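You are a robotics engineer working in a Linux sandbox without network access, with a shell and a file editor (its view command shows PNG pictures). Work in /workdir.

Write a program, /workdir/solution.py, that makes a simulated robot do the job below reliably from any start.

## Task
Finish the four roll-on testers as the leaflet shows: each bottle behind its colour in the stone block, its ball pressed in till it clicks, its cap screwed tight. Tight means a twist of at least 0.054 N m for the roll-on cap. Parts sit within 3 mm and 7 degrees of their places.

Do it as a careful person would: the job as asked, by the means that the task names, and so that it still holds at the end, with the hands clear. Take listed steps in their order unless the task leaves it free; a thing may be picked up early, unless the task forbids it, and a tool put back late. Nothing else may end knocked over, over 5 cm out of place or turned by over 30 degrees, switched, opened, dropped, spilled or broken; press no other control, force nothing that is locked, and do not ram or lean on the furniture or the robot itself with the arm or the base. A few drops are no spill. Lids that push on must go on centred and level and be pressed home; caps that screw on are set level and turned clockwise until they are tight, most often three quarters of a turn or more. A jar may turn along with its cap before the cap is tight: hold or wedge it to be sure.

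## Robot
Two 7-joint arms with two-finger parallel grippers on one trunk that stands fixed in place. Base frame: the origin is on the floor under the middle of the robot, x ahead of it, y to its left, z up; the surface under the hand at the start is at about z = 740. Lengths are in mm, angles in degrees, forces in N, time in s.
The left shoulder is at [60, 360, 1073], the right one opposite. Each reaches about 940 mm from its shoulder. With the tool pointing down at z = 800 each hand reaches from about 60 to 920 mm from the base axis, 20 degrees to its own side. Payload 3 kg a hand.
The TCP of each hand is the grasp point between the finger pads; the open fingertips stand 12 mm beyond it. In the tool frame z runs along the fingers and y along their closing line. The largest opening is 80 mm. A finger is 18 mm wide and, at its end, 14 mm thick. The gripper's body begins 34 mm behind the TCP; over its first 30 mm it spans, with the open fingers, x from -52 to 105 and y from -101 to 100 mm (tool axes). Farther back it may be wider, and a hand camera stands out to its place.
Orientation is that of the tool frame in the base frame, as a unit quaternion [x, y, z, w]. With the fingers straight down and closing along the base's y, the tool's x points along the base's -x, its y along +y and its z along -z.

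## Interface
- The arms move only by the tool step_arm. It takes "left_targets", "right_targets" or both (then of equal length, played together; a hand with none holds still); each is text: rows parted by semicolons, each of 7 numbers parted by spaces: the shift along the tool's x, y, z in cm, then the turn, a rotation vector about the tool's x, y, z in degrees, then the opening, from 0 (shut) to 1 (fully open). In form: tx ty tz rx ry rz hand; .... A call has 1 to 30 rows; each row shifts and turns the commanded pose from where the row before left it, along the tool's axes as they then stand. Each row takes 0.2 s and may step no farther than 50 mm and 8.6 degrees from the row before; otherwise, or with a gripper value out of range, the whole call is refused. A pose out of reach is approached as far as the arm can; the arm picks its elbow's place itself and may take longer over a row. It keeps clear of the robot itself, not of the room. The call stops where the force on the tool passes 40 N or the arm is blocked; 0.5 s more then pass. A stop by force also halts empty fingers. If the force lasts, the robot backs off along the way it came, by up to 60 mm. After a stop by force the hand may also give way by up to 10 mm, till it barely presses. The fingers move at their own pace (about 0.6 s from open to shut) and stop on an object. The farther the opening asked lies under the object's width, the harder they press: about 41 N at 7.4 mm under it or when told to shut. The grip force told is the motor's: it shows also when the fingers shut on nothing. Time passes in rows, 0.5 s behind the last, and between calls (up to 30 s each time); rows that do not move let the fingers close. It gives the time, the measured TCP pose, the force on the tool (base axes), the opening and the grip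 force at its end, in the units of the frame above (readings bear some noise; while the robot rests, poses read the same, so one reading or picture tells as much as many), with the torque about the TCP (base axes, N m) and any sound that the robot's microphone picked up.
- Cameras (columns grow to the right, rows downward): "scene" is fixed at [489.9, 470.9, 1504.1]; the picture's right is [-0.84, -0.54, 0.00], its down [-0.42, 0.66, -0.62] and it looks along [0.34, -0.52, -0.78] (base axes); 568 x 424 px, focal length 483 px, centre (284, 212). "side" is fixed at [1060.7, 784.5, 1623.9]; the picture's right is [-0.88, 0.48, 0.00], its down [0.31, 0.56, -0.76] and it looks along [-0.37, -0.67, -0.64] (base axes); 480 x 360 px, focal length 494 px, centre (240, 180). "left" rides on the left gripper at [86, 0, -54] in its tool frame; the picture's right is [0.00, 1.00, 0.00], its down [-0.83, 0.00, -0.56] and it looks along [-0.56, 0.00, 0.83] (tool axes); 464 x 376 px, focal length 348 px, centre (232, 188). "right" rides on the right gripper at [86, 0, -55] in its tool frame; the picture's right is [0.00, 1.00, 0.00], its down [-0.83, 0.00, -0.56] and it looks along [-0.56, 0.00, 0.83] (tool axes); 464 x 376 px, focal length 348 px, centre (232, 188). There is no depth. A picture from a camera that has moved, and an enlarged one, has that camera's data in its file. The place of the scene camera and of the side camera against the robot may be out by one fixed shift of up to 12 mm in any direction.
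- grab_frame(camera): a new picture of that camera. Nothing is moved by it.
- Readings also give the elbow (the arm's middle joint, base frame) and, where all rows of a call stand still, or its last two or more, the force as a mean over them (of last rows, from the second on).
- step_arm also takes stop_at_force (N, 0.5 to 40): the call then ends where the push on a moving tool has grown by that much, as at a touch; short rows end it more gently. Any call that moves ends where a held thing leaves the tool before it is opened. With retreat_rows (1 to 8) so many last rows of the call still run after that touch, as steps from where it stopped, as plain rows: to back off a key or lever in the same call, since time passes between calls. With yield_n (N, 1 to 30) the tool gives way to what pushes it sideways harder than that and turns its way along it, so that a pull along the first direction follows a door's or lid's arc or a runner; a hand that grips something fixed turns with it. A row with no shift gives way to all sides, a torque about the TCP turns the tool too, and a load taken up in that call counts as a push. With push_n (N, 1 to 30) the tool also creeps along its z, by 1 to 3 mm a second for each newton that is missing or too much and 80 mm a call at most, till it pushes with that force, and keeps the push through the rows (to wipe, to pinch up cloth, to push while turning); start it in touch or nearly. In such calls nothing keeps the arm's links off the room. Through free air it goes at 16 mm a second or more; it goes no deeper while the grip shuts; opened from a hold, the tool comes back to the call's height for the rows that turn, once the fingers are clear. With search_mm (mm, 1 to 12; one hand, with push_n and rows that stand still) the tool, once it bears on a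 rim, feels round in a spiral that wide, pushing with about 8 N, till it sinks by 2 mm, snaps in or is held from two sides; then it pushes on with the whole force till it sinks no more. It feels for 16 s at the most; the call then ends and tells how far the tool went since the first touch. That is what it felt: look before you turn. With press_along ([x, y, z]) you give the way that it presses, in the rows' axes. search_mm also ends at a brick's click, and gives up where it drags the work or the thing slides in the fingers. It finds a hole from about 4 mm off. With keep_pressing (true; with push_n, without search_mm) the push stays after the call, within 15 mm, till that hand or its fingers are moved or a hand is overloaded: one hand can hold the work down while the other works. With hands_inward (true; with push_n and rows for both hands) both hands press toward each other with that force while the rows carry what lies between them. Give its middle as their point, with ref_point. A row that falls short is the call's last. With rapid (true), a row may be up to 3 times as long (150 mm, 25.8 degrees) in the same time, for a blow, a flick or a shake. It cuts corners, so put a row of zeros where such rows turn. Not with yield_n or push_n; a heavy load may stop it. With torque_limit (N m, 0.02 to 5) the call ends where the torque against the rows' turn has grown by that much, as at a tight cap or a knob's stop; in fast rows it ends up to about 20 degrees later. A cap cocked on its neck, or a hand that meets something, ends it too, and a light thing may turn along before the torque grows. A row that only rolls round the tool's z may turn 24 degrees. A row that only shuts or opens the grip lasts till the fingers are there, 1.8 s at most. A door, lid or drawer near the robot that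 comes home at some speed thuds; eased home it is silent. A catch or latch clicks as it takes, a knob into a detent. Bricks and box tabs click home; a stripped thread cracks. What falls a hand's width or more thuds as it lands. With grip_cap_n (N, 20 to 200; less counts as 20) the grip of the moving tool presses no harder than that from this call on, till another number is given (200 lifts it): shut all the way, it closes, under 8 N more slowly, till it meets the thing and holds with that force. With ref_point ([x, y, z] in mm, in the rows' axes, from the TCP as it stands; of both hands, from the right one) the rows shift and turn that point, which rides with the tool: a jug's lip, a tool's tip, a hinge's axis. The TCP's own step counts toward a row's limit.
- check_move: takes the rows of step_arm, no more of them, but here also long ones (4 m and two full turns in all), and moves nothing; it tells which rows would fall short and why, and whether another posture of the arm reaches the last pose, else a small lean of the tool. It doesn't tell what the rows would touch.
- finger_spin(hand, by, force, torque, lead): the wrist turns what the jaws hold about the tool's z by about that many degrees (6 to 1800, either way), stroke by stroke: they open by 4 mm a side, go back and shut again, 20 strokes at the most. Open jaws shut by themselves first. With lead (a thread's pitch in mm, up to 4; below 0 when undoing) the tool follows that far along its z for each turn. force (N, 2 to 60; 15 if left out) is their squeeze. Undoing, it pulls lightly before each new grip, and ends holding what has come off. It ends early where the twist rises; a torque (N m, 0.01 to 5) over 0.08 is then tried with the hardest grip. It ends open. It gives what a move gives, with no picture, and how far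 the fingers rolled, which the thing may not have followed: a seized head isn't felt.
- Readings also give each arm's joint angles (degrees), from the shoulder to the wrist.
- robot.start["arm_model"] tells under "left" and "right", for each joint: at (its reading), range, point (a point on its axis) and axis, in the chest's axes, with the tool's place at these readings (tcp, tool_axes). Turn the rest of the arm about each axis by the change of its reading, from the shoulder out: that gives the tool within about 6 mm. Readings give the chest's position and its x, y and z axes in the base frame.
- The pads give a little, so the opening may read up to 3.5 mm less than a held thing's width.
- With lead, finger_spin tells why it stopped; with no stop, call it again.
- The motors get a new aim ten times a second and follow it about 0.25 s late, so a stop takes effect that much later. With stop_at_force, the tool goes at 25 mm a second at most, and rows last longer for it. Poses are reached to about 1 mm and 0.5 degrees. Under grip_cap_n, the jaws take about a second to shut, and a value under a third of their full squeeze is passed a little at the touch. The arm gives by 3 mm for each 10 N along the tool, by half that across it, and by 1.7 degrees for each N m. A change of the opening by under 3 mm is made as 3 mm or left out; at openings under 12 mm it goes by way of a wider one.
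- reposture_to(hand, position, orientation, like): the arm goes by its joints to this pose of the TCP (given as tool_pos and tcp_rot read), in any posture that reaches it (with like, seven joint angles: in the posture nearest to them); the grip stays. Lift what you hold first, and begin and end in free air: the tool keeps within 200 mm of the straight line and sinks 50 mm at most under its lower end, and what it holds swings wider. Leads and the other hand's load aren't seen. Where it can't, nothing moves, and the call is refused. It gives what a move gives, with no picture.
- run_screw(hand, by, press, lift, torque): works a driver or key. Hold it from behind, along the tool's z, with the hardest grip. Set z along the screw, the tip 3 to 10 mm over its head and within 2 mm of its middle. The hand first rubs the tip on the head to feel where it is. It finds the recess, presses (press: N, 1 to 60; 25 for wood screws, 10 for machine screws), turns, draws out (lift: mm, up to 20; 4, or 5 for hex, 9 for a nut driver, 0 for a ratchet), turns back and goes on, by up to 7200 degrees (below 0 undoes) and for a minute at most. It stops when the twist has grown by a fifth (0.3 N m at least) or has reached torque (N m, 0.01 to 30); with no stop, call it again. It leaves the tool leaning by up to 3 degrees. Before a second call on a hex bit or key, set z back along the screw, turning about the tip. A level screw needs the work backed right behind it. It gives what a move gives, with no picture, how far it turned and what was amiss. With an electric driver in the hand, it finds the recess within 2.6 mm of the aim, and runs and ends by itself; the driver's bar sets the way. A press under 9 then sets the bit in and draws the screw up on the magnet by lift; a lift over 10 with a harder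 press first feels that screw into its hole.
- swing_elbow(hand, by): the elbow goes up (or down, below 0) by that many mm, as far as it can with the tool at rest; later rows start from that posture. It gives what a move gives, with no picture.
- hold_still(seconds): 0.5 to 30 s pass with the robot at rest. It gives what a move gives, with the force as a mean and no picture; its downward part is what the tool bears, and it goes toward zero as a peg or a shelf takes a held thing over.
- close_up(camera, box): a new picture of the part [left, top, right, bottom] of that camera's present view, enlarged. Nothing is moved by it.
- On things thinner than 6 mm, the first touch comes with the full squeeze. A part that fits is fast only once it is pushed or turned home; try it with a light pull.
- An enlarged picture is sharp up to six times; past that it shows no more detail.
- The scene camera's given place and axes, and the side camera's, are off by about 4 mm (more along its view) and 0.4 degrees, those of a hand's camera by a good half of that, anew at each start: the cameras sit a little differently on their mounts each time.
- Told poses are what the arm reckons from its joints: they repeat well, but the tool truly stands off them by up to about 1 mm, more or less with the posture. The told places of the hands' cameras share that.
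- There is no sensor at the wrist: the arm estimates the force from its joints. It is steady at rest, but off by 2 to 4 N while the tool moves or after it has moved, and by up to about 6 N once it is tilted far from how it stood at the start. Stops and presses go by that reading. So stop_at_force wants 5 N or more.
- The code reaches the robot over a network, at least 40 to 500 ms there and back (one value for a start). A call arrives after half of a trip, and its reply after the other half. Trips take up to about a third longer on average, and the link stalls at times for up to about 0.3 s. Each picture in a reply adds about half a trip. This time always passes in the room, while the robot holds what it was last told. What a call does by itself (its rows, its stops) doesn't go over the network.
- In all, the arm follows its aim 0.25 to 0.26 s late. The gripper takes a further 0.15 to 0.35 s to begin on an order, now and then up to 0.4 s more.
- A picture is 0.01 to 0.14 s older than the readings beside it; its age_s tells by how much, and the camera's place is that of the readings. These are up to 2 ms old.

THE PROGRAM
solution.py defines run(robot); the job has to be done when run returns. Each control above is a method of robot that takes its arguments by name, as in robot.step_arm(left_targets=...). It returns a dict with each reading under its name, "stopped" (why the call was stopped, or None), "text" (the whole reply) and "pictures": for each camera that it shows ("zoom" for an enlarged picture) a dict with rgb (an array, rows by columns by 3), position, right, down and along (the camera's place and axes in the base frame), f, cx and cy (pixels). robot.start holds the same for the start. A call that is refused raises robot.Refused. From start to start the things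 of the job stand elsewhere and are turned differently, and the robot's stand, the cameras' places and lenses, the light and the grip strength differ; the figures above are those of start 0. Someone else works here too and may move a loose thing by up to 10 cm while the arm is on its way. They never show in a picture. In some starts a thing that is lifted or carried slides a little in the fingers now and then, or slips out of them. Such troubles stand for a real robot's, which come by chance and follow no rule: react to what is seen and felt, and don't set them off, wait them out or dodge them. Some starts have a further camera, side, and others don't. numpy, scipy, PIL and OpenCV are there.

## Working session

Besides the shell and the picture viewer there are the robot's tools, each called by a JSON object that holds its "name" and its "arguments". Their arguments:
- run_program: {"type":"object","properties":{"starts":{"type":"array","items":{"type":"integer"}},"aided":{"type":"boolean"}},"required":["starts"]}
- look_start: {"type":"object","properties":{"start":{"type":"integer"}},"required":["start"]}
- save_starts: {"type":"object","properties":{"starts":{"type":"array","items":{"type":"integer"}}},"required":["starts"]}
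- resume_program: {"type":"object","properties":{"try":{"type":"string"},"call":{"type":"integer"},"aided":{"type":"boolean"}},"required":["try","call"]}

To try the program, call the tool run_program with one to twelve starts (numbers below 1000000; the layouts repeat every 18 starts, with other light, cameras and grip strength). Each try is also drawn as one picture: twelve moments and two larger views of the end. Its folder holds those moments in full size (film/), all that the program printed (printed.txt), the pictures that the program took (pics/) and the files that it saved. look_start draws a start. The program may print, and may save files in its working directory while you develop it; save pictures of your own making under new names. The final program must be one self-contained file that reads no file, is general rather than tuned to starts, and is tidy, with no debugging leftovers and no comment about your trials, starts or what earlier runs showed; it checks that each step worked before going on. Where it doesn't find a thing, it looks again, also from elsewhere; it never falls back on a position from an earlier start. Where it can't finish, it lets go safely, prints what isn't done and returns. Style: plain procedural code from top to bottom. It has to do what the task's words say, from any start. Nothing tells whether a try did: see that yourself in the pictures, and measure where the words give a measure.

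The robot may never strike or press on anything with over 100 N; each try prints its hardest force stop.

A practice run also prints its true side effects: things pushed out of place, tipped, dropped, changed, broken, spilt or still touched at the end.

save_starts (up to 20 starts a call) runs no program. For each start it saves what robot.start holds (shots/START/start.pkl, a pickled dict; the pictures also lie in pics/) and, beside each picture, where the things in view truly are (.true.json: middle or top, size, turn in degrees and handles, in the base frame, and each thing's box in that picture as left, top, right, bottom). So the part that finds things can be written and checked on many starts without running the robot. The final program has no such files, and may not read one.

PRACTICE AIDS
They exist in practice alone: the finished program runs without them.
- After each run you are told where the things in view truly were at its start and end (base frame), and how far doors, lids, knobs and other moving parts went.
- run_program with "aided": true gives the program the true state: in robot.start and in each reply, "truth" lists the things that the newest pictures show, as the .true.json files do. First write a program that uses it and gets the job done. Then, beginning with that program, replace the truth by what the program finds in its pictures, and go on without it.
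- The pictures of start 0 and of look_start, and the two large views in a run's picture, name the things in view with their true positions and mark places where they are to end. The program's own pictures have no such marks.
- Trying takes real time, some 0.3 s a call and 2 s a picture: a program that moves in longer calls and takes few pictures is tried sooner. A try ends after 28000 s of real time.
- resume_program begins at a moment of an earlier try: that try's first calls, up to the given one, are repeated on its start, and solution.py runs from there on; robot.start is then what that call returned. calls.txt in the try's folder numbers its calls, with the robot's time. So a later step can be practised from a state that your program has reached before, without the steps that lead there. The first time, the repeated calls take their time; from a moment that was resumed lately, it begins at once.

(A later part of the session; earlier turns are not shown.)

```bash
cd /workdir; cat src/30_vision.py
```

```text
# ---------------------------------------------------------------- pictures

# Looks of surfaces, as (brightness, red over green, green over blue) in logarithms and against the table's wood:
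# the usual values, and their spread.
LOOKS = [("wood", (0, 0, 0), (0.35, 0.05, 0.06)),
         ("wood", (0.3, -0.07, -0.09), (0.3, 0.05, 0.05)),
         ("wood", (-0.6, -0.03, -0.04), (0.3, 0.05, 0.06)),
         ("holder", (0.6, 0.01, 0.15), (0.3, 0.07, 0.07)),
         ("pale", (0.85, -0.23, -0.19), (0.4, 0.06, 0.08)),
         ("dark", (-1.5, -0.15, -0.24), (0.5, 0.16, 0.1)),
         ("dark", (-0.45, -0.27, -0.28), (0.45, 0.07, 0.09)),
         ("purple", (0.2, 0.15, -1.0), (0.6, 0.16, 0.2)),
         ("green", (0, -0.85, 0.42), (0.6, 0.18, 0.2)),
         ("orange", (0.4, 0.35, 0.65), (0.45, 0.22, 0.22)),
         ("pink", (0.7, 0.14, -0.43), (0.45, 0.17, 0.09))]
SURFACES = tuple(dict.fromkeys(name for name, _, _ in LOOKS))


def smoothed(rgb):
    return cv2.GaussianBlur(rgb.astype(np.float32), (0, 0), 0.7)


def look_of(rgb):
    red, green, blue = np.moveaxis(np.log(smoothed(rgb) + 8), 2, 0)
    return np.dstack([(red + green + blue) / 3, red - green, green - blue])


def wood_tint(pictures):
    """The tint that most of the pictures' area has."""
    tints = np.vstack([look_of(picture["rgb"])[::3, ::3, 1:].reshape(-1, 2) for picture in pictures])
    tints = tints[(tints > 0.03).all(1)]
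    tint = np.median(tints, 0)
    for _ in range(5):
        tint = np.median(tints[(np.abs(tints - tint) < 0.08).all(1)], 0)
    return tint


def surfaces_in(rgb, tint):
    """For each pixel, how likely each surface is."""
    look = look_of(rgb)
    wood = (np.abs(look[..., 1:] - tint) < (0.08, 0.08)).all(2).astype(np.float32)
    usual = np.array([np.median(look[..., 0][wood > 0]) if wood.sum() > 500 else look[..., 0].mean(), *tint])
    small = cv2.resize(np.dstack([look * wood[..., None], wood]), None, fx=0.125, fy=0.125, interpolation=cv2.INTER_AREA)
    near = cv2.resize(cv2.GaussianBlur(small, (0, 0), 4), wood.shape[::-1])
    look -= (near[..., :3] + 0.05 * usual) / (near[..., 3:] + 0.05)
    odds = np.zeros((*wood.shape, len(SURFACES)), np.float32)
    for name, middle, spread in LOOKS:
        off = (((look - np.float32(middle)) / np.float32(spread)) ** 2).sum(2)
        odds[..., SURFACES.index(name)] += (1 + off / 6) ** -5 / np.prod(spread) ** 0.5
    return (odds / odds.sum(2, keepdims=True)).astype(np.float16)


def mounted(view, mount):
    """The view, its camera shifted and turned on its mount by these amounts."""
    position, axes = view["told"]
    return dict(view, position=position + mount[:3] @ axes,
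                axes=Rotation.from_rotvec(mount[3:], degrees=True).as_matrix() @ axes)


def project(view, points):
    seen = (points - view["position"]) @ view["axes"].T
    return view["centre"] + view["focal"] * seen[..., :2] / np.maximum(seen[..., 2:], 1)


def cover(mask, view, points, margin=0):
    """Blanks out the part of a mask that the hull of the points takes up."""
    hull = cv2.convexHull(np.clip(project(view, points), -5000, 5000).astype(np.int32))
    cv2.fillConvexPoly(mask, hull, 0)
    if margin:
        cv2.polylines(mask, [hull], True, 0, 2 * margin)


def make_view(picture, mount, tint, tool, opening):
    """A picture with its camera, its surfaces and a mask of what the fingers leave in sight."""
    left, _, right = np.linalg.svd([picture["right"], picture["down"], picture["along"]])
    view = mounted(dict(told=(np.array(picture["position"]), left @ right), focal=picture["f"],
                        centre=np.array([picture["cx"], picture["cy"]]), rgb=smoothed(picture["rgb"])), mount)
    if tint is not None:
        view["surfaces"] = surfaces_in(picture["rgb"], tint)
    view["open"] = np.ones(picture["rgb"].shape[:2], np.uint8)
    view["open"][[0, -1]] = view["open"][:, [0, -1]] = 0
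    for finger in np.split(hand_points(opening)[0], 2):
        cover(view["open"], view, to_base(tool, finger @ FINGERS_DOWN), round(view["focal"] / 100))
    return view


def pixels_of(view, points):
    """Row and column of each point, held inside the picture."""
    place = project(view, points)
    height, width = view["open"].shape
    return np.clip(place[..., 1], 0, height - 1).astype(int), np.clip(place[..., 0], 0, width - 1).astype(int)


def body_points(thing):
    """The corners of a thing's convex pieces in its own frame."""
    if thing["kind"] in PARTS:
        return [ring_points(piece, 36) for piece in PARTS[thing["kind"]]["pieces"]]
    if thing["kind"] == "leaflet":
        return [np.array([[x, y, z] for x in (-LEAFLET_WIDTH / 2, LEAFLET_WIDTH / 2) for y, z in
                          ((0, 0), (LEAFLET_DEPTH, 0), (LEAFLET_HEIGHT / LEAFLET_SLOPE, LEAFLET_HEIGHT))])]
    if thing["kind"] == "patches":
        return [grid((-88, 88), (PATCH_Y - 11, PATCH_Y + 11), (0,))]
    size = BLOCK_SIZE if thing["kind"] == "block" else HOLDER_SIZE
    return [grid((-0.5, 0.5), (-0.5, 0.5), (-1, 0)) * size]


def without(views, things, margin=1):
    """The views with these things blanked out."""
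    views = [dict(view, open=view["open"].copy()) for view in views]
    for view in views:
        for thing in things:
            for piece in body_points(thing):
                cover(view["open"], view, to_base(thing["pose"], piece), margin)
    return views


# ---------------------------------------------------------------- matching patterns of surfaces

def pattern(*groups):
    """Groups of (points, surfaces, weight): a weight over 0 asks for these surfaces there, one below 0 for others.

    The first group has to show at least in part."""
    return [(np.array(points, float), [SURFACES.index(name) for name in names], weight)
            for points, names, weight in groups]


def facing(heights, radius, angles):
    """Points on a round part's side, at angles from the camera's direction. See round_axes for the five numbers."""
    return [[radius * np.cos(a), radius * np.sin(a), s, 0, 0] for s in heights for a in np.radians(angles)]


def flanks(heights, radius):
    return facing(heights, radius, (-90, 90))


def rim(height, radius, margin):
    """Points round the outline of a round part's end, a margin outside it."""
    end = np.sign(height)
    return [[0, (radius + margin) * np.sin(a), height, end * radius * np.cos(a), end * margin * np.cos(a)]
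            for a in np.radians((-55, -20, 20, 55))]


def round_axes(view, poses):
    """For each pose: toward the camera, across, along the axis, and the axis as the camera sees it, foreshortened
    like an end's face and at full length. Also the sine of the angle under which the axis is seen."""
    axis, sight = turn_of(poses)[..., 2], view["position"] - poses[:, :3] + 1e-3
    sight /= np.linalg.norm(sight, axis=1, keepdims=True)
    across = np.cross(axis, sight)
    sine = np.linalg.norm(across, axis=1, keepdims=True)
    across /= sine
    upward = np.cross(sight, across)
    return np.stack([np.cross(across, axis), across, axis, upward * np.sqrt(1.0001 - sine ** 2), upward], 1), sine[:, 0]


def bottle_groups(colour):
    label = facing((-15, -5, 5, 14), 10, (-62, -30, 0, 30, 62))
    return [(label, (colour,), 0.2), (label, (colour, "pale"), 0.35),
            (facing((-31, -25), 10, (-50, 0, 50)), ("dark",), 0.2),
            (facing((23, 28), 7.7, (-50, 0, 50)) + rim(34, 7.5, -3), ("dark",), 0.3),
            (flanks((-10, 0, 10), 13.5), (colour,), -0.25),
            (flanks((-28,), 14) + flanks((32,), 12) + rim(-35, 10, 3.5) + rim(35, 7.5, 3.5), ("dark",), -0.4)]


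def leaflet_face(xs, rises):
    return [[x, rise / LEAFLET_SLOPE, rise] for x in xs for rise in rises]


PATTERNS = {
    "cap": pattern((flanks((-10, 0, 10), 8) + flanks((-8, 8), 2) + rim(-14.5, 10.4, -2.5) + rim(14.5, 10, -2.5), ("dark",), 1),
                   (flanks((-12, 0, 12), 13) + rim(-14.5, 10.4, 2.5) + rim(14.5, 10, 2.5), ("dark",), -0.8)),
    "ball": pattern((flanks((0, 4), 4.5) + flanks((2,), 1) + rim(-3, 6.9, -2.5) + rim(8, 6, -2.5), ("pale",), 1),
                    (flanks((0, 5), 9.5) + rim(-11, 5.4, 2.5) + rim(9, 6, 2.5), ("pale",), -0.8)),
    "block": pattern((grid((-91, -46, 0, 46, 91), (-4, 14, 29), (0,)), ("pale",), 0.32),
                     *[(hole * [1, 0, 0] + grid((-15, 0, 15), (PATCH_Y - 6, PATCH_Y + 6), (0,)), (colour,), 0.17)
                       for hole, colour in zip(HOLES, COLOURS)]),
    "holder": pattern((grid((-84, -45, 0, 45, 84), (-16, 0, 16), (0,)), ("holder", "orange"), 1),
                      (grid((-60, 0, 60), (-26, 26), (0,)), ("holder",), -0.25),
                      (grid((-93, 93), (-10, 10), (0,)), ("holder",), -0.25),
                      (SOCKETS + [0, 0, 2], ("holder", "orange"), -0.15)),
    "leaflet": pattern((leaflet_face(np.linspace(-203, 203, 12), (6, 14)), ("pale",), 0.6),
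                       (leaflet_face((-203, 203), (30, 60, 90, 120)), ("pale",), 0.4),
                       (grid(np.linspace(-203, 203, 12), (-7,), (0,)), ("pale",), -0.6),
                       (leaflet_face((-218, 218), (6, 20, 40)), ("pale",), -0.4)),
    "ball on bottle": pattern((flanks((0, 4), 4.5) + flanks((2,), 1) + rim(8, 6, -2.5), ("pale",), 0.6),
                              (facing((-7, -11), 7.7, (-40, 0, 40)), ("dark",), 0.4)),
    **{colour + " in block": pattern(*bottle_groups(colour)[:2], (bottle_groups(colour)[3][0], ("dark",), 0.45))
       for colour in COLOURS},
    "leaflet foot": pattern(([[0, 12, 12]], ("pale",), 1), ([[0, -16, -6]], ("pale",), -1)),
    **{colour + " spot": pattern((grid((-8, 0, 8), (-8, 0, 8), (3,)), (colour,), 1)) for colour in COLOURS},
    **{colour: pattern(*bottle_groups(colour)) for colour in COLOURS}}


def match(views, name, poses):
    """How well a pattern shows at each pose: about 1 at best, 0 or less where it is out of sight."""
    shown, seen = np.zeros((2, len(PATTERNS[name]), len(poses)))
    for view in views:
        axes, worth = np.swapaxes(turn_of(poses), 1, 2), 1
        if PATTERNS[name][0][0].shape[1] == 5:
            axes, sine = round_axes(view, poses)
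            worth = 1 if name in PARTS else np.minimum(2 * sine, 1) ** 2
        for k, (points, surfaces, _) in enumerate(PATTERNS[name]):
            rows, columns = pixels_of(view, points @ axes + poses[:, None, :3])
            visible = view["open"][rows, columns]
            shown[k] += worth * (visible * sum(view["surfaces"][rows, columns, s] for s in surfaces)).mean(1)
            seen[k] += worth * visible.mean(1)
    weights = np.array([weight for _, _, weight in PATTERNS[name]])
    shares = (shown + 0.05 * (weights < 0)[:, None]) / (seen + 0.1)
    return weights @ shares * np.minimum(shares[0] / 0.15, 1)


def best_match(views, name, poses, step, turn):
    """The best of the poses, bettered in ever smaller steps, and its score."""
    if not len(poses):
        return None, -1
    scores = np.concatenate([match(views, name, some) for some in batches(poses)])
    pose = poses[scores.argmax()]
    moves = grid((-1, -0.5, 0, 0.5, 1), (-1, -0.5, 0, 0.5, 1), (0,), (-1, -0.5, 0, 0.5, 1), (0,))
    for scale in (1, 0.7, 0.5):
        poses = pose + moves * [step, step, 0, turn, 0] * scale
        scores = match(views, name, poses)
        weights = np.exp((scores - scores.max()) / 0.02)
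        pose = weights @ poses / weights.sum()
    return pose, scores.max()


# ---------------------------------------------------------------- fitting outlines to edges

def round_outline(view, part, floor):
    """Points on a round part's outline and bands, in its own frame, with their directions along it."""
    pieces = [piece for piece in body_points(part) if to_base(part["pose"], piece)[:, 2].max() > floor + 2]
    pixels = [project(view, to_base(part["pose"], piece)).astype(np.float32) for piece in pieces]
    hulls = [cv2.convexHull(seen, returnPoints=False)[:, 0] for seen in pixels]
    points, ways = [], []
    for k, (piece, seen, hull) in enumerate(zip(pieces, pixels, hulls)):
        loop = np.append(hull, hull[0])
        run = np.append(0, np.cumsum(np.linalg.norm(np.diff(seen[loop], axis=0), axis=1)))
        for length in np.linspace(0, run[-1], 100 if k == 0 else 50, endpoint=False):
            side = np.searchsorted(run, length, "right") - 1
            share = (length - run[side]) / (run[side + 1] - run[side])
            spot = tuple(map(float, seen[loop[side]] * (1 - share) + seen[loop[side + 1]] * share))
            if all(cv2.pointPolygonTest(pixels[j][hulls[j]], spot, True) < -1 for j in range(len(pieces)) if j != k):
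                ways.append(piece[loop[side + 1]] - piece[loop[side]])
                points.append(piece[loop[side]] + share * ways[-1])
    toward = np.radians(bearing(to_frame(part["pose"], view["position"])))
    for height, radius in PARTS[part["kind"]]["bands"]:
        for angle in toward + np.linspace(-1, 1, 11):
            points.append([radius * np.cos(angle), radius * np.sin(angle), height])
            ways.append([-np.sin(angle), np.cos(angle), 0])
    return np.array(points), np.array(ways)


def block_outline():
    """Points on the borders of the block's patches and holes, with their directions along them."""
    marks = []
    for hole in HOLES:
        for sign in (-1, 1):
            marks += [[hole[0] + a * PATCH_SIZE[0], PATCH_Y + sign * PATCH_SIZE[1] / 2, 0, 1, 0, 0]
                      for a in np.linspace(-0.4, 0.4, 8)]
            marks += [[hole[0] + sign * PATCH_SIZE[0] / 2, PATCH_Y + a * PATCH_SIZE[1], 0, 0, 1, 0]
                      for a in np.linspace(-0.35, 0.35, 6)]
        marks += [[*hole[:2] + HOLE_RADIUS * np.array([np.cos(a), np.sin(a)]), -0.7, -np.sin(a), np.cos(a), 0]
                  for a in np.linspace(0, 2 * np.pi, 20, endpoint=False)]
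    return np.hsplit(np.array(marks), 2)


def visible_outline(view, thing, floor):
    """The outline's points that are in sight and over the floor, their pixels, and its directions there."""
    points, ways = block_outline() if thing["kind"] == "block" else round_outline(view, thing, floor)
    placed = to_base(thing["pose"], points)
    keep = (view["open"][pixels_of(view, placed)] > 0) & (placed[:, 2] > floor)
    if keep.sum() < 12:
        raise Trouble(f"the {thing['kind']} is out of sight")
    points, ways = points[keep], ways[keep] / np.linalg.norm(ways[keep], axis=1, keepdims=True)
    pixels = project(view, placed[keep])
    along = project(view, to_base(thing["pose"], points + 0.05 * ways)) - pixels
    return points, pixels, along / np.linalg.norm(along, axis=1, keepdims=True)


def edge_scores(view, thing, poses, floor):
    """How strongly the thing's outline is drawn in the picture at each of these poses near its own."""
    points, _, along = visible_outline(view, thing, floor)
    blur = 0.4 * view["focal"] / np.linalg.norm(thing["pose"][:3] - view["position"])
    soft = cv2.GaussianBlur(view["rgb"], (0, 0), blur)
    down, right = np.gradient(soft, axis=(0, 1)) / (soft.mean(2, keepdims=True) + 20) * (blur + 1)
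    scores = []
    for some in batches(poses):
        spots = pixels_of(view, to_base(some, points))
        across = np.linalg.norm(right[spots] * along[:, 1:] - down[spots] * along[:, :1], axis=2)
        lengthwise = np.linalg.norm(right[spots] * along[:, :1] + down[spots] * along[:, 1:], axis=2)
        scores.append((np.tanh(np.maximum(across - lengthwise, 0) / 0.25) * view["open"][spots]).mean(1))
    return np.concatenate(scores)


def find_edges(view, thing, reach, floor):
    """The edges in the picture within reach (mm) of the thing's outline."""
    points, pixels, along = visible_outline(view, thing, floor)
    normals = along[:, ::-1] * [1, -1]
    per_mm = view["focal"] / np.linalg.norm(thing["pose"][:3] - view["position"])
    pitch = max(0.5, per_mm / 12)
    count = int(max(reach * per_mm, 1.5) / pitch) + 3
    steps = np.arange(-count, count + 1) * pitch
    spots = pixels[:, None] + normals[:, None] * steps[:, None] - 0.5
    profile = sum(cv2.remap(view["rgb"], (spots + k * 2 * pitch * along[:, None]).astype(np.float32), None,
                            cv2.INTER_LINEAR, borderMode=cv2.BORDER_REPLICATE) for k in (-1, 0, 1)) / 3
    slope = np.linalg.norm(profile[:, 4:] - profile[:, :-4], axis=2) / (profile.mean((1, 2))[:, None] + 20)
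    before, here, after = slope[:, :-2], slope[:, 1:-1], slope[:, 2:]
    steps = steps[3:-3]
    peaks = (here > before) * (here >= after) * np.minimum(here, 0.4 + 0.3 * here) * (1 - 0.5 * (steps / steps[-1]) ** 2)
    best = np.arange(len(points)), peaks.argmax(1)
    shift = steps[best[1]] + pitch * 0.5 * (before - after)[best] / np.minimum((before - 2 * here + after)[best], -1e-6)
    weights = np.clip((here[best] - 0.05) / 0.25, 0, 1) * (peaks[best] > 0)
    return dict(points=points, pixels=pixels + normals * (shift * (weights > 0))[:, None], normals=normals,
                weights=weights, per_mm=per_mm)


def misfit(view, pose, edges):
    """How far (mm) the outline at a pose lies off the edges."""
    return ((project(view, to_base(pose, edges["points"])) - edges["pixels"]) * edges["normals"]).sum(1) / edges["per_mm"]


def fit(view, thing, spread, reaches=(2.5, 1.5, 0.8), floor=0, expected=None):
    """The pose that lays the thing's outline on the edges, and the share of the outline that lies on one.

    spread: how far each number of the pose is likely to be from the expected one."""
    pose, spread = thing["pose"], np.maximum(spread, 1e-3)
    expected = pose if expected is None else expected
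    for reach in reaches:
        edges = find_edges(view, dict(thing, pose=pose), reach, floor)
        for _ in range(4):
            off = misfit(view, pose, edges)
            weights = edges["weights"] / (1 + (3 * off / reach) ** 2) / 0.5
            slopes = np.column_stack([misfit(view, pose + 0.01 * move, edges) - off for move in np.eye(5)]) / 0.01
            pose = pose - np.linalg.lstsq(np.vstack([slopes * weights[:, None], np.diag(1 / spread)]),
                                          np.append(off * weights, (pose - expected) / spread), rcond=None)[0]
    off = misfit(view, pose, edges)
    return pose, np.mean((edges["weights"] > 0.2) * np.exp(-(off / 0.45) ** 2)), edges


def locate(view, part, name, span, floor=0):
    """Looks for a part within span of its place; gives its pose and how well it shows there, from 0 to 1."""
    shifts = np.arange(-span, span + 0.1, 1)
    best = (part["pose"], 0)
    for turn in range(-21, 22, 3) if lies(part) else (0,):
        middle = part["pose"] + [0, 0, 0, turn, 0]
        poses = middle + grid(shifts, shifts, (0,), (0,), (0,))
        looks = match([view], name, poses)
        scores = edge_scores(view, dict(part, pose=middle), poses, floor) + 0.4 * looks
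        if scores.max() > best[1] and looks[scores.argmax()] > 0.1:
            best = (poses[scores.argmax()], scores.max())
    if not best[1]:
        return best
    return fit(view, dict(part, pose=best[0]), (2, 2, 0.15, 8 * lies(part), 0), (1.5, 1, 0.7), floor)[:2]


def slid_pose(view, tool, load):
    """The pose of a held part, which may have sunk in the fingers and turned about their closing line."""
    pose = held_pose(tool, load)
    sinks = np.arange(-PARTS[load["kind"]]["slide"], 3.1, 0.6)
    slides = grid(np.arange(-4, 4.1), (-0.6, 0, 0.6), sinks, (0,), np.arange(-20, 21, 2))
    level = turn_of([0, 0, 0, tool[3], 0])
    poses = held_pose(tool + np.column_stack([slides[:, :3] @ level.T, slides[:, 3:]]), load)
    scores = edge_scores(view, dict(kind=load["kind"], pose=pose), poses, 0)
    if load["colour"]:
        scores += 0.5 * np.concatenate([match([view], load["colour"], some) for some in batches(poses)])
    slides[:, 2] = np.maximum(slides[:, 2], -5)
    sizes = np.linalg.norm(slides / [1.2, 3, 2.5, 1, 5], axis=1)
    if scores.max() < max(scores[sizes < 0.8].max() + 0.12, 0.45):
        return pose
    weights = np.exp((scores - scores.max()) / 0.015 - 1.5 * sizes)
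    return weights @ poses / weights.sum()


def fit_mount(views, block):
    """The camera's shift and turn on its mount, and the block's pose, that agree with all views of the block."""
    sightings = []
    for view in views:
        rough, score = best_match([view], "block", block + grid((-6, 0, 6), (-6, 0, 6), (-4, 0, 4), (0,), (0,)), 4, 2)
        if score > 0.5:
            _, quality, edges = fit(view, dict(kind="block", pose=rough), (5, 5, 5, 3, 1))
            if quality > 0.45:
                sightings.append((view, edges))
    if sum(edges["per_mm"] > 1.4 for _, edges in sightings) < 3:
        raise Trouble("the block was not seen well enough to set up the camera")
    guess, spread = np.append(block[:4], np.zeros(6)), np.array([8, 8, 2, 5, 2.5, 2.5, 2.5, 0.3, 0.3, 0.3])

    def errors(values):
        offs = [misfit(mounted(view, values[4:]), [*values[:4], 0], edges) * edges["weights"]
                * edges["per_mm"] / len(edges["weights"]) ** 0.5 * 3 for view, edges in sightings]
        return np.concatenate(offs + [(values - guess) / spread * 0.5])

    values = least_squares(errors, guess, x_scale=spread).x
    return values[4:], np.append(values[:4], 0)


def upturned(view, pose):
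    """From -1 to 1, how much it looks as if a cap's ends were the other way round: its ribs stop short of the shut one."""
    angles = np.radians(bearing(to_frame(pose, view["position"])) + np.arange(-55, 55.1, 1))

    def ribs(heights):
        points = np.stack(np.broadcast_arrays(10.3 * np.cos(angles), 10.3 * np.sin(angles), heights[:, None]), -1)
        spots = (project(view, to_base(pose, points)) - 0.5).astype(np.float32)
        shade = cv2.remap(view["rgb"], spots, None, cv2.INTER_LINEAR, borderMode=cv2.BORDER_REPLICATE).mean((0, 2))
        shade = np.log(shade + 20)[None]
        return (cv2.GaussianBlur(shade, (0, 0), 1.2) - cv2.GaussianBlur(shade, (0, 0), 6))[0]

    changes = []
    for end in (1, -1):
        within, outer = ribs(end * np.linspace(9, 11, 20)), ribs(end * np.linspace(12.4, 13.4, 12))
        changes.append(np.sum((outer - within) ** 2) / (np.sum(outer ** 2 + within ** 2) + 1e-3))
    return changes[1] - changes[0]
```

```bash
cd /workdir; cat src/40_survey.py
```

```text
# ---------------------------------------------------------------- finding the things on the table

def spots_showing(views, surfaces, height_of, step):
    """The points over the table at which the views mostly show one of these surfaces."""
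    spots = grid(*[np.arange(low, high, step) for low, high in AREA], (0,))
    spots[:, 2] = height_of(spots)
    shown, seen = np.zeros((2, len(spots)))
    for view in views:
        rows, columns = pixels_of(view, spots)
        seen += view["open"][rows, columns]
        shown += view["open"][rows, columns] * sum(view["surfaces"][rows, columns, SURFACES.index(s)] for s in surfaces)
    return spots[shown > 0.5 * seen + 0.1]


def turned(spots, yaws, tilt=0):
    return np.column_stack([np.repeat(spots, len(yaws), 0), np.tile(yaws, len(spots)), np.full(len(spots) * len(yaws), tilt)])


def inside(pose, size, points, margin=0):
    return (np.abs(to_frame(pose, points)[..., :2]) < np.array(size[:2]) / 2 + margin).all(-1)


def ground(world, points):
    """The height of what lies under each point: the table, the block or the holder."""
    heights = np.full(len(points), world["table"])
    for name, size in (("block", BLOCK_SIZE), ("holder", HOLDER_SIZE)):
        if world[name] is not None:
            heights[inside(world[name], size, points, 3)] = world[name][2]
    return heights


def find_furniture(views, world):
    """Finds the block, the leaflet and the holder; gives the views without the leaflet."""
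    table = world["table"]
    spots = spots_showing(views, ("green",), lambda spots: table + BLOCK_SIZE[2], 7)
    poses = turned(spots, np.arange(-180, 180, 8))
    poses[:, :3] = to_base(poses, [-HOLES[1, 0], -PATCH_Y, 0])[:, 0]
    pose, score = best_match(views, "block", poses, 6, 6)
    world["block"] = pose if score > 0.5 else None
    beside_block = without(views, [dict(kind="block", pose=pose)]) if score > 0.5 else views
    spots = spots_showing(beside_block, ("pale",), lambda spots: table + 6, 9)
    spots = spots[match(beside_block, "leaflet foot", turned(spots, [-90])) > 0.3] - [0, 0, 6]
    pose, score = best_match(beside_block, "leaflet", turned(spots, np.arange(-135, -44, 3)), 8, 3)
    world["leaflet"] = pose if score > 0.45 else None
    if score > 0.45:
        views, beside_block = [without(some, [dict(kind="leaflet", pose=pose)]) for some in (views, beside_block)]
    spots = spots_showing(beside_block, ("holder", "orange", "pale"), lambda spots: table + HOLDER_SIZE[2], 6)
    pose, score = best_match(beside_block, "holder", turned(spots, np.arange(-180, 0, 6)), 5, 5)
    world["holder"] = pose if score > 0.4 else None
    return views


def find_part(views, world, kind, colour=None):
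    """The likeliest loose part of a kind, standing or lying."""
    shape, name = PARTS[kind], colour or kind
    surfaces = {"bottle": (colour, "pale", "dark"), "ball": ("pale",), "cap": ("dark",)}[kind]
    others = [part_prism(part) for part in world["loose"] + fitted_parts(world)]
    found = []
    for height, yaws, tilt in ((shape["length"] / 2, [0], 0),
                               (shape["radius"], np.arange(0, 180 if kind == "cap" else 360, 15), -90)):
        spots = spots_showing(views, surfaces, lambda spots: ground(world, spots) + height, 3)
        if kind == "bottle" and tilt:
            spots = spots[match(views, colour + " spot", turned(spots, [0])) > 0.1]
        if kind == "ball":
            spots = spots[~inside(world["block"], BLOCK_SIZE, spots, 4)]
        for thing in others:
            spots = spots[distance_to(thing, 0, spots[:, None] * [1, 1, 0]) > shape["radius"] - 4] if len(spots) else spots
        for doubted in (False, True):
            near = np.any([apart(spots, pose) < 12 for pose in world["doubted"] + [np.zeros(3)]], 0)
            pose, score = best_match(views, name, turned(spots[near == doubted], yaws, tilt), 3, 12 * bool(tilt))
            found.append((score - 0.2 * doubted, pose))
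    score, pose = max(found, key=lambda pair: pair[0])
    return dict(kind=kind, colour=colour, pose=pose, score=score)


def recognise(views, world, part):
    """Tries a part in all attitudes round its place against close views; gives the best pose and its score."""
    shape, shifts = PARTS[part["kind"]], np.arange(-15, 15.1, 1.25)
    attitudes = [(shape["length"] / 2, 0, 0)] + [(shape["radius"], yaw, -90) for yaw in range(0, 360, 5)]
    if part["kind"] == "ball":
        attitudes += [(shape["length"] / 2, 0, 180), (shape["length"] / 2 - STEM, 0, 0)]
    spots = part["pose"][:3] + grid(shifts, shifts, (0,))
    spots[:, 2] = ground(world, spots)
    found = []
    for height, yaw, tilt in attitudes:
        poses = turned(spots + [0, 0, height], [yaw], tilt)
        middle = dict(part, pose=poses[len(poses) // 2])
        scores = np.mean([edge_scores(view, middle, poses, middle["pose"][2] - height - 0.5) for view in views], 0)
        scores += 0.4 * match(views, part["colour"] or part["kind"], poses)
        found.append((scores.max(), poses[scores.argmax()]))
    return max(found, key=lambda pair: pair[0])[::-1]


def find_parts(views, world):
    """Lists the loose parts that are still wanted, as far as they show. Those that have turned up anew are strays."""
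    before, world["loose"] = world["loose"], []
    world["bare"] = spots_showing(views, ("wood",), lambda spots: world["table"], 25)
    views = without(views, fitted_parts(world) + [dict(kind="patches", pose=world["block"])], 2)
    if world["holder"] is not None:
        for socket in to_base(world["holder"], SOCKETS + [0, 0, PARTS["ball"]["length"] / 2 - STEM]):
            pose, score = best_match(views, "ball", turned(socket + grid((-3, 0, 3), (-3, 0, 3), (0,)), [0]), 2, 0)
            if score > 0.35:
                world["loose"].append(dict(kind="ball", colour=None, pose=pose, score=score))
        views = without(views, world["loose"], 2)
    for kind in ("bottle", "cap", "ball"):
        if kind == "ball":
            views = without(views, [dict(kind="block", pose=world["block"])], 2)
        wanted = [slot for slot, stack in enumerate(world["stacks"]) if kind not in stack]
        for slot in wanted[sum(part["kind"] == kind for part in world["loose"]):]:
            part = find_part(views, world, kind, COLOURS[slot] if kind == "bottle" else None)
            if part["score"] > 0.35:
                world["loose"].append(part)
                views = without(views, [part], 2)
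    for part in world["loose"] if before or any(world["stacks"]) else []:
        part["stray"] = all(old.get("stray") or np.linalg.norm((old["pose"] - part["pose"])[:3]) > 6 for old in before)


def missing_parts(world):
    return sum(len(PARTS) - len(stack) for stack in world["stacks"]) - len(world["loose"])
```

```bash
cd /workdir; cat src/50_plan.py src/70_run.py
```

```text
# ---------------------------------------------------------------- choosing how to hold a part

YAWS = np.arange(-240, 241, 15)
OPEN_BY = 14
CAP_SLANT = 8  # The fingers cross a cap at this angle at least: in line with the pads' grooves its ribs can jam.


def approach_opening(kind):
    return 2 * PARTS[kind]["radius"] + OPEN_BY


def windings(yaw):
    return wrap(yaw) + np.array([-360, 0, 360])


def pad_drop(tilt):
    """How far the fingertips reach under the TCP."""
    return 12 * np.cos(np.radians(tilt)) + 9 * abs(np.sin(np.radians(tilt)))


def grasp_pose(part, yaw, tilt, shift=0, open_by=OPEN_BY):
    """The tool's pose round a part, and the load that this grip gives.

    A lying part is held by its sides or by its ends, as the yaw has it. shift moves the pads along their width."""
    shape, pose = PARTS[part["kind"]], part["pose"].copy()
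    width, turn = 2 * shape["radius"], 0
    if lies(part):
        quarters = round((yaw - pose[3]) / 90)
        yaw, rise = pose[3] + 90 * quarters, max(pad_drop(tilt) + 2.5 - shape["radius"], 0)
        if quarters % 2:
            width, turn = shape["length"], -90 * quarters
            point = backed_off(np.array([*pose[:3], yaw, tilt]), rise)[:3]
        else:
            pose[3:] = yaw, wrap(pose[4] * (-1) ** (quarters // 2))
            point, shift = to_base(pose, [0, 0, shape["grip"] - 4 + shift])[0] + [0, 0, rise], 0
    else:
        pose[3] = yaw
        point = pose[:3] + [0, 0, shape["grip"]]
        if part["kind"] == "ball":
            point[2] += pad_drop(tilt) - pad_drop(0) - (abs(pose[4]) > 90) * (STEM - 1)
    tool = np.array([*to_base([*point, yaw, 0], [shift, 0, 0])[0], yaw, tilt])
    return tool, dict(kind=part["kind"], colour=part.get("colour"), width=width, opening=width + open_by,
                      offset=to_frame(tool, pose[:3]), turn=turn, tilt=pose[4] - tilt * (not turn))


def release_pose(goal, load, yaw):
    """The tool's pose that brings a load to the goal."""
    tool = np.array([0, 0, 0, yaw, wrap(goal[4] - load["tilt"])], float)
    tool[:3] = goal[:3] - to_base(tool, load["offset"])[0]
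    return tool


def backed_off(poses, rise):
    """Poses drawn back along the fingers till they stand higher by rise."""
    axis = turn_of(poses)[..., 2]
    return poses + np.concatenate([axis * rise / axis[..., 2:], 0 * poses[..., 3:]], -1)


def look_rise(part):
    """How far over its grip the hand stands to look at a part."""
    return 50 if part["kind"] == "bottle" and not lies(part) else 38


def place_rise(kind):
    """How far over its place a held part waits while the hand looks."""
    return {"bottle": HOLE_DEPTH, "ball": STEM, "cap": 25}[kind] + 28


def sight_costs(world, waiting, part, but):
    """What it costs that the hand's camera sees a part past other things, or too steeply to see its side."""
    foot = np.append(part["pose"][:2], min(part["pose"][2], world["table"] + 35))
    sights = to_base(waiting, CAMERA @ FINGERS_DOWN) - foot
    lines = foot + sights * np.linspace(0.2, 0.7, 8)[:, None]
    hidden = sum(0.8 * np.maximum(12 - distance_to(thing, world["table"], lines), 0) for thing in obstacles(world, but))
    return hidden + (not lies(part)) * np.maximum(elevation(sights[:, 0]) - 64, 0)


def pose_costs(rig, hand, world, poses, part, but, rise, opening, load=None):
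    """What speaks against each pose round a part (infinite where it cannot be), and against the view from over it."""
    waiting = backed_off(poses, rise)
    room = np.minimum(slack(rig, hand, poses), slack(rig, hand, waiting))
    costs = np.full((2, len(poses)), np.inf)
    inside = room > 0
    if inside.any():
        poses, waiting = poses[inside], waiting[inside]
        gaps = np.minimum(clearances(rig, hand, world, poses, opening, but),
                          clearances(rig, hand, world, waiting, opening, but, load))
        if abs(poses[0, 4]) > 10:
            gaps = np.minimum(gaps, clearances(rig, hand, world, (poses + waiting) / 2, opening, but))
        tight = np.where(gaps > 1.8, 3 * np.maximum(20 / np.maximum(gaps, 1) - 1, 0), np.inf).sum(1)
        wound = SIDE[hand] * (poses[:, 3] - bearing(poses[:, :3] - rig["shoulder"][hand]))
        awkward = 0.4 * np.maximum(30 - room[inside], 0) + 0.01 * np.abs(wound)
        tilted = 0.15 * np.abs(poses[:, 4]) + 0.003 * poses[:, 4] ** 2
        failed = sum(12 * (apart(poses, pose) < 40) * (np.abs(poses[:, 3] - pose[3]) < 25) for pose in rig["shunned"])
        costs[:, inside] = tight + awkward + tilted, sight_costs(world, waiting, part, but) + failed
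    return costs


def grips_for(part, cramped=False):
    """Ways to hold a part, as (yaws, tilt, shift, open_by): the usual ones, or those for getting it out of a corner."""
    tilts = (0, 8, -8, 16, -16, 24, -24, 32, -32, 45, -45)
    if not lies(part):
        grips = [(YAWS, tilt, shift) for tilt in tilts for shift in ((-5, 0, 5) if cramped else (0,))]
    elif cramped:
        along = np.array([0, -0.22, -0.44]) * PARTS[part["kind"]]["length"]
        grips = [(windings(part["pose"][3] + turn), tilt, shift) for turn in (0, 90, 180, 270) for tilt in tilts
                 for shift in ((-5, 0, 5) if turn % 180 else along)]
    else:
        grips = [(windings(part["pose"][3] + turn), tilt, 0) for turn in (0, 180) for tilt in range(-50, 36, 5)]
    return [(*grip, 8 if cramped else OPEN_BY) for grip in grips if part["kind"] != "cap" or abs(grip[1]) >= CAP_SLANT]


def grasp_options(rig, hand, world, part, grips):
    """For each grip that there is room for: the tool's poses, their costs, the load and the grip without its yaws."""
    for yaws, *grip in grips:
        poses, loads = zip(*[grasp_pose(part, yaw, *grip) for yaw in yaws])
        costs = pose_costs(rig, hand, world, np.array(poses), part, [part], look_rise(part), loads[0]["opening"])
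        if np.isfinite(costs).any():
            yield np.array(poses), costs, loads[0], grip


def release_options(rig, hand, world, load, goal, but):
    """The tool's poses that bring a load to the goal, and their costs."""
    yaws = YAWS
    if abs(goal[4]) == 90:
        goal = facing_as(goal, load)
        yaws = windings(goal[3] - load["turn"])
    poses = np.array([release_pose(goal, load, yaw) for yaw in yaws])
    if abs(poses[0, 4]) > 65:
        return poses, np.full(len(poses), np.inf)
    placed, rise = dict(kind=load["kind"], pose=goal), place_rise(load["kind"])
    return poses, pose_costs(rig, hand, world, poses, placed, but + [placed], rise, load["opening"], load).sum(0)


def plans_for(rig, world, part, goals, cramped=False):
    """Ways to take the part to one of the goals, the best first."""
    plans = []
    for hand in HANDS if goals else ():
        for grasps, grasp_costs, load, grip in grasp_options(rig, hand, world, part, grips_for(part, cramped)):
            for goal in goals:
                releases, release_costs = release_options(rig, hand, world, load, goal, [part])
                costs = grasp_costs.sum(0)[:, None] + release_costs + 0.01 * np.abs(grasps[:, None, 3] - releases[:, 3])
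                costs += 0.02 * np.maximum(-SIDE[hand] * (part["pose"][1] + goal[1]), 0)
                for _ in range(3):
                    i, j = np.unravel_index(costs.argmin(), costs.shape)
                    if np.isfinite(costs[i, j]):
                        plans.append(dict(cost=costs[i, j], hand=hand, grasp=grasps[i], release=releases[j],
                                          grip=grip, load=load, goal=goal))
                    costs[max(i - 1, 0):i + 2, max(j - 1, 0):j + 2] = np.inf
    return sorted(plans, key=lambda plan: plan["cost"])


def free_spots(world, part):
    """A few bare places with much room round them, well within reach."""
    spots = world["bare"][(np.abs(world["bare"][:, 0] - 560) < 100) & (np.abs(world["bare"][:, 1]) < 340)]
    room = np.full(len(spots), 160.0)
    for thing in obstacles(world, [part]):
        local = np.abs(to_frame(thing["pose"], spots)[:, :2])
        room = np.minimum(room, np.linalg.norm(np.maximum(local - thing["half"], 0), axis=1) - thing["radius"])
    worth, chosen = room - 0.1 * apart(spots, part["pose"]), []
    while len(chosen) < 3 and len(spots) and worth.max() > 0:
        chosen.append(spots[worth.argmax()])
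        worth[apart(spots, chosen[-1]) < 70] = 0
    return chosen


def turning_goals(world, part):
    """Places on the table for turning a part on its way: from its head onto its side, or from there onto its foot."""
    if abs(part["pose"][4]) > 135:
        return [np.array([*spot + [0, 0, 15], 0, tilt]) for spot in free_spots(world, part) for tilt in (-110, 110)]
    if lies(part) and part.get("shifted"):
        return [np.array([*spot + [0, 0, PARTS[part["kind"]]["length"] / 2], 0, 0]) for spot in free_spots(world, part)]
    return []


def roomy_goals(rig, world, part):
    """Places on the table where a part, standing or lying as it does now, is easier to take."""
    shape, spots = PARTS[part["kind"]], free_spots(world, part)
    if not lies(part):
        return [np.array([*spot + [0, 0, shape["length"] / 2], 0, round(part["pose"][4])]) for spot in spots]
    rated = []
    rest = dict(world, loose=[each for each in world["loose"] if each is not part])
    for spot in spots:
        for yaw in range(-180, 180, 30):
            laid = dict(part, pose=np.array([*spot + [0, 0, shape["radius"]], yaw, -90]))
            options = [option for hand in HANDS for option in grasp_options(rig, hand, rest, laid, [(windings(yaw), -40)])]
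            rated.append((min([costs[0].min() for _, costs, _, _ in options], default=np.inf), laid["pose"]))
    return [pose for cost, pose in sorted(rated, key=lambda pair: pair[0])[:4] if np.isfinite(cost)]


def facing_as(goal, load):
    """A lying goal, written with the tilt that the load has."""
    same = goal[4] * load["tilt"] > 0
    return goal if same else goal * [1, 1, 1, 1, -1] + [0, 0, 0, 180, 0]


def plan_lists(rig, world, part, seat):
    """Lists of plans in the order of liking: straight to the seat where that is easy, else by way of the table."""
    direct = plans_for(rig, world, part, [seat])
    yield [plan for plan in direct if plan["cost"] < 60 or part.get("shifted")]
    yield plans_for(rig, world, part, turning_goals(world, part))
    goals = roomy_goals(rig, world, part)
    yield plans_for(rig, world, part, goals)
    yield [plan for plan in direct if plan["cost"] >= 60]
    yield plans_for(rig, world, part, goals, cramped=True)


def choose_plan(rig, world, part, seat):
    """The best plan that the arm can follow."""
    for plans in plan_lists(rig, world, part, seat):
        for plan in plans[:8]:
            hand, kind = plan["hand"], part["kind"]
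            park(rig, other(hand), world)
            look, waiting = backed_off(plan["grasp"], look_rise(part)), backed_off(plan["release"], place_rise(kind))
            way = route(rig, hand, world, tool_pose(rig, hand), look) + [plan["grasp"]]
            way += route(rig, hand, world, plan["grasp"], waiting, plan["load"]) + [plan["release"]]
            if can_reach(rig, hand, way):
                return plan
    raise Trouble(f"no hand has room to take the {part['kind']}")


def look_poses(rig, world, part):
    """A hand, and poses from which its camera sees a part from three sides, or as many as it can."""
    choices = []
    for hand in HANDS:
        poses = np.vstack([backed_off(grid(*part["pose"][:3, None], YAWS, (0, 20, -20)), rise) for rise in (60, 100)])
        costs = pose_costs(rig, hand, world, poses, part, [part], 10, 40).sum(0) + 0.1 * (poses[:, 2] - part["pose"][2])
        chosen, total = [], 0
        for _ in range(3):
            total += min(costs.min(), 100)
            if np.isfinite(costs.min()):
                chosen.append(backed_off(poses[costs.argmin()], 10))
                costs[np.abs(wrap(poses[:, 3] - chosen[-1][3])) < 70] = np.inf
        choices.append((total, hand, sorted(chosen, key=lambda pose: pose[3])))
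    return min(choices, key=lambda choice: choice[0])[1:]


def best_arc(rig, world, part, counts):
    """Chooses an arc of so many poses round a part in the block.

    Gives the hand, the arc in clockwise order, and the pose over it with the best view."""
    arcs = []
    for hand in HANDS:
        far = apart(tool_pose(rig, hand), part["pose"]) > 150
        for poses, costs, _, _ in grasp_options(rig, hand, world, part, grips_for(part)):
            for count in counts:
                room, sight = np.lib.stride_tricks.sliding_window_view(costs, count, 1)
                totals = room.max(1) + sight.min(1) + 200 / count + 3 * far
                first = totals.argmin()
                look = backed_off(poses[first + sight[first].argmin()], look_rise(part))
                arcs.append((totals[first], hand, poses[first:first + count][::-1], look))
    for cost, hand, arc, look in sorted(arcs, key=lambda arc: arc[0])[:24:3]:
        if np.isfinite(cost):
            park(rig, other(hand), world)
            if can_reach(rig, hand, route(rig, hand, world, tool_pose(rig, hand), look) + [arc[0], arc[-1]]):
                return hand, arc, look
    raise Trouble(f"no hand has room round the {part['kind']}")
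# ---------------------------------------------------------------- the job

ROUNDS = 7  # How often a step is tried at the most.


def run(robot):
    rig = make_rig(robot)
    world = dict(table=740.0, block=None, holder=None, leaflet=None, loose=[], doubted=[], bare=np.zeros((0, 3)),
                 stacks=[{} for _ in COLOURS], done=set(), set_up=False)
    known = False
    for kind in PARTS:
        for slot, colour in list(enumerate(COLOURS)) * ROUNDS:
            if kind != next((each for each in PARTS if (each, slot) not in world["done"]), None):
                continue
            try:
                if not known:
                    free_hands(rig, world)
                    survey(rig, world)
                known = False
                finish(rig, world, kind, slot)
            except (Trouble, robot.Refused) as trouble:
                print(f"{colour} tester, {kind}: {trouble}")
                rig["shunned"] += [tool_pose(rig, hand) for hand in HANDS]
                continue
            world["done"].add((kind, slot))
            world["stacks"][slot][kind] = 0
            known = True
    try:
        free_hands(rig, world)
        for hand in HANDS:
            park(rig, hand, world)
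    except (Trouble, robot.Refused) as trouble:
        print(f"while clearing the hands: {trouble}")
    undone = [f"{colour} {kind}" for kind in PARTS for slot, colour in enumerate(COLOURS) if (kind, slot) not in world["done"]]
    print("Not done: " + ", ".join(undone) if undone else "All four testers are finished.")
```

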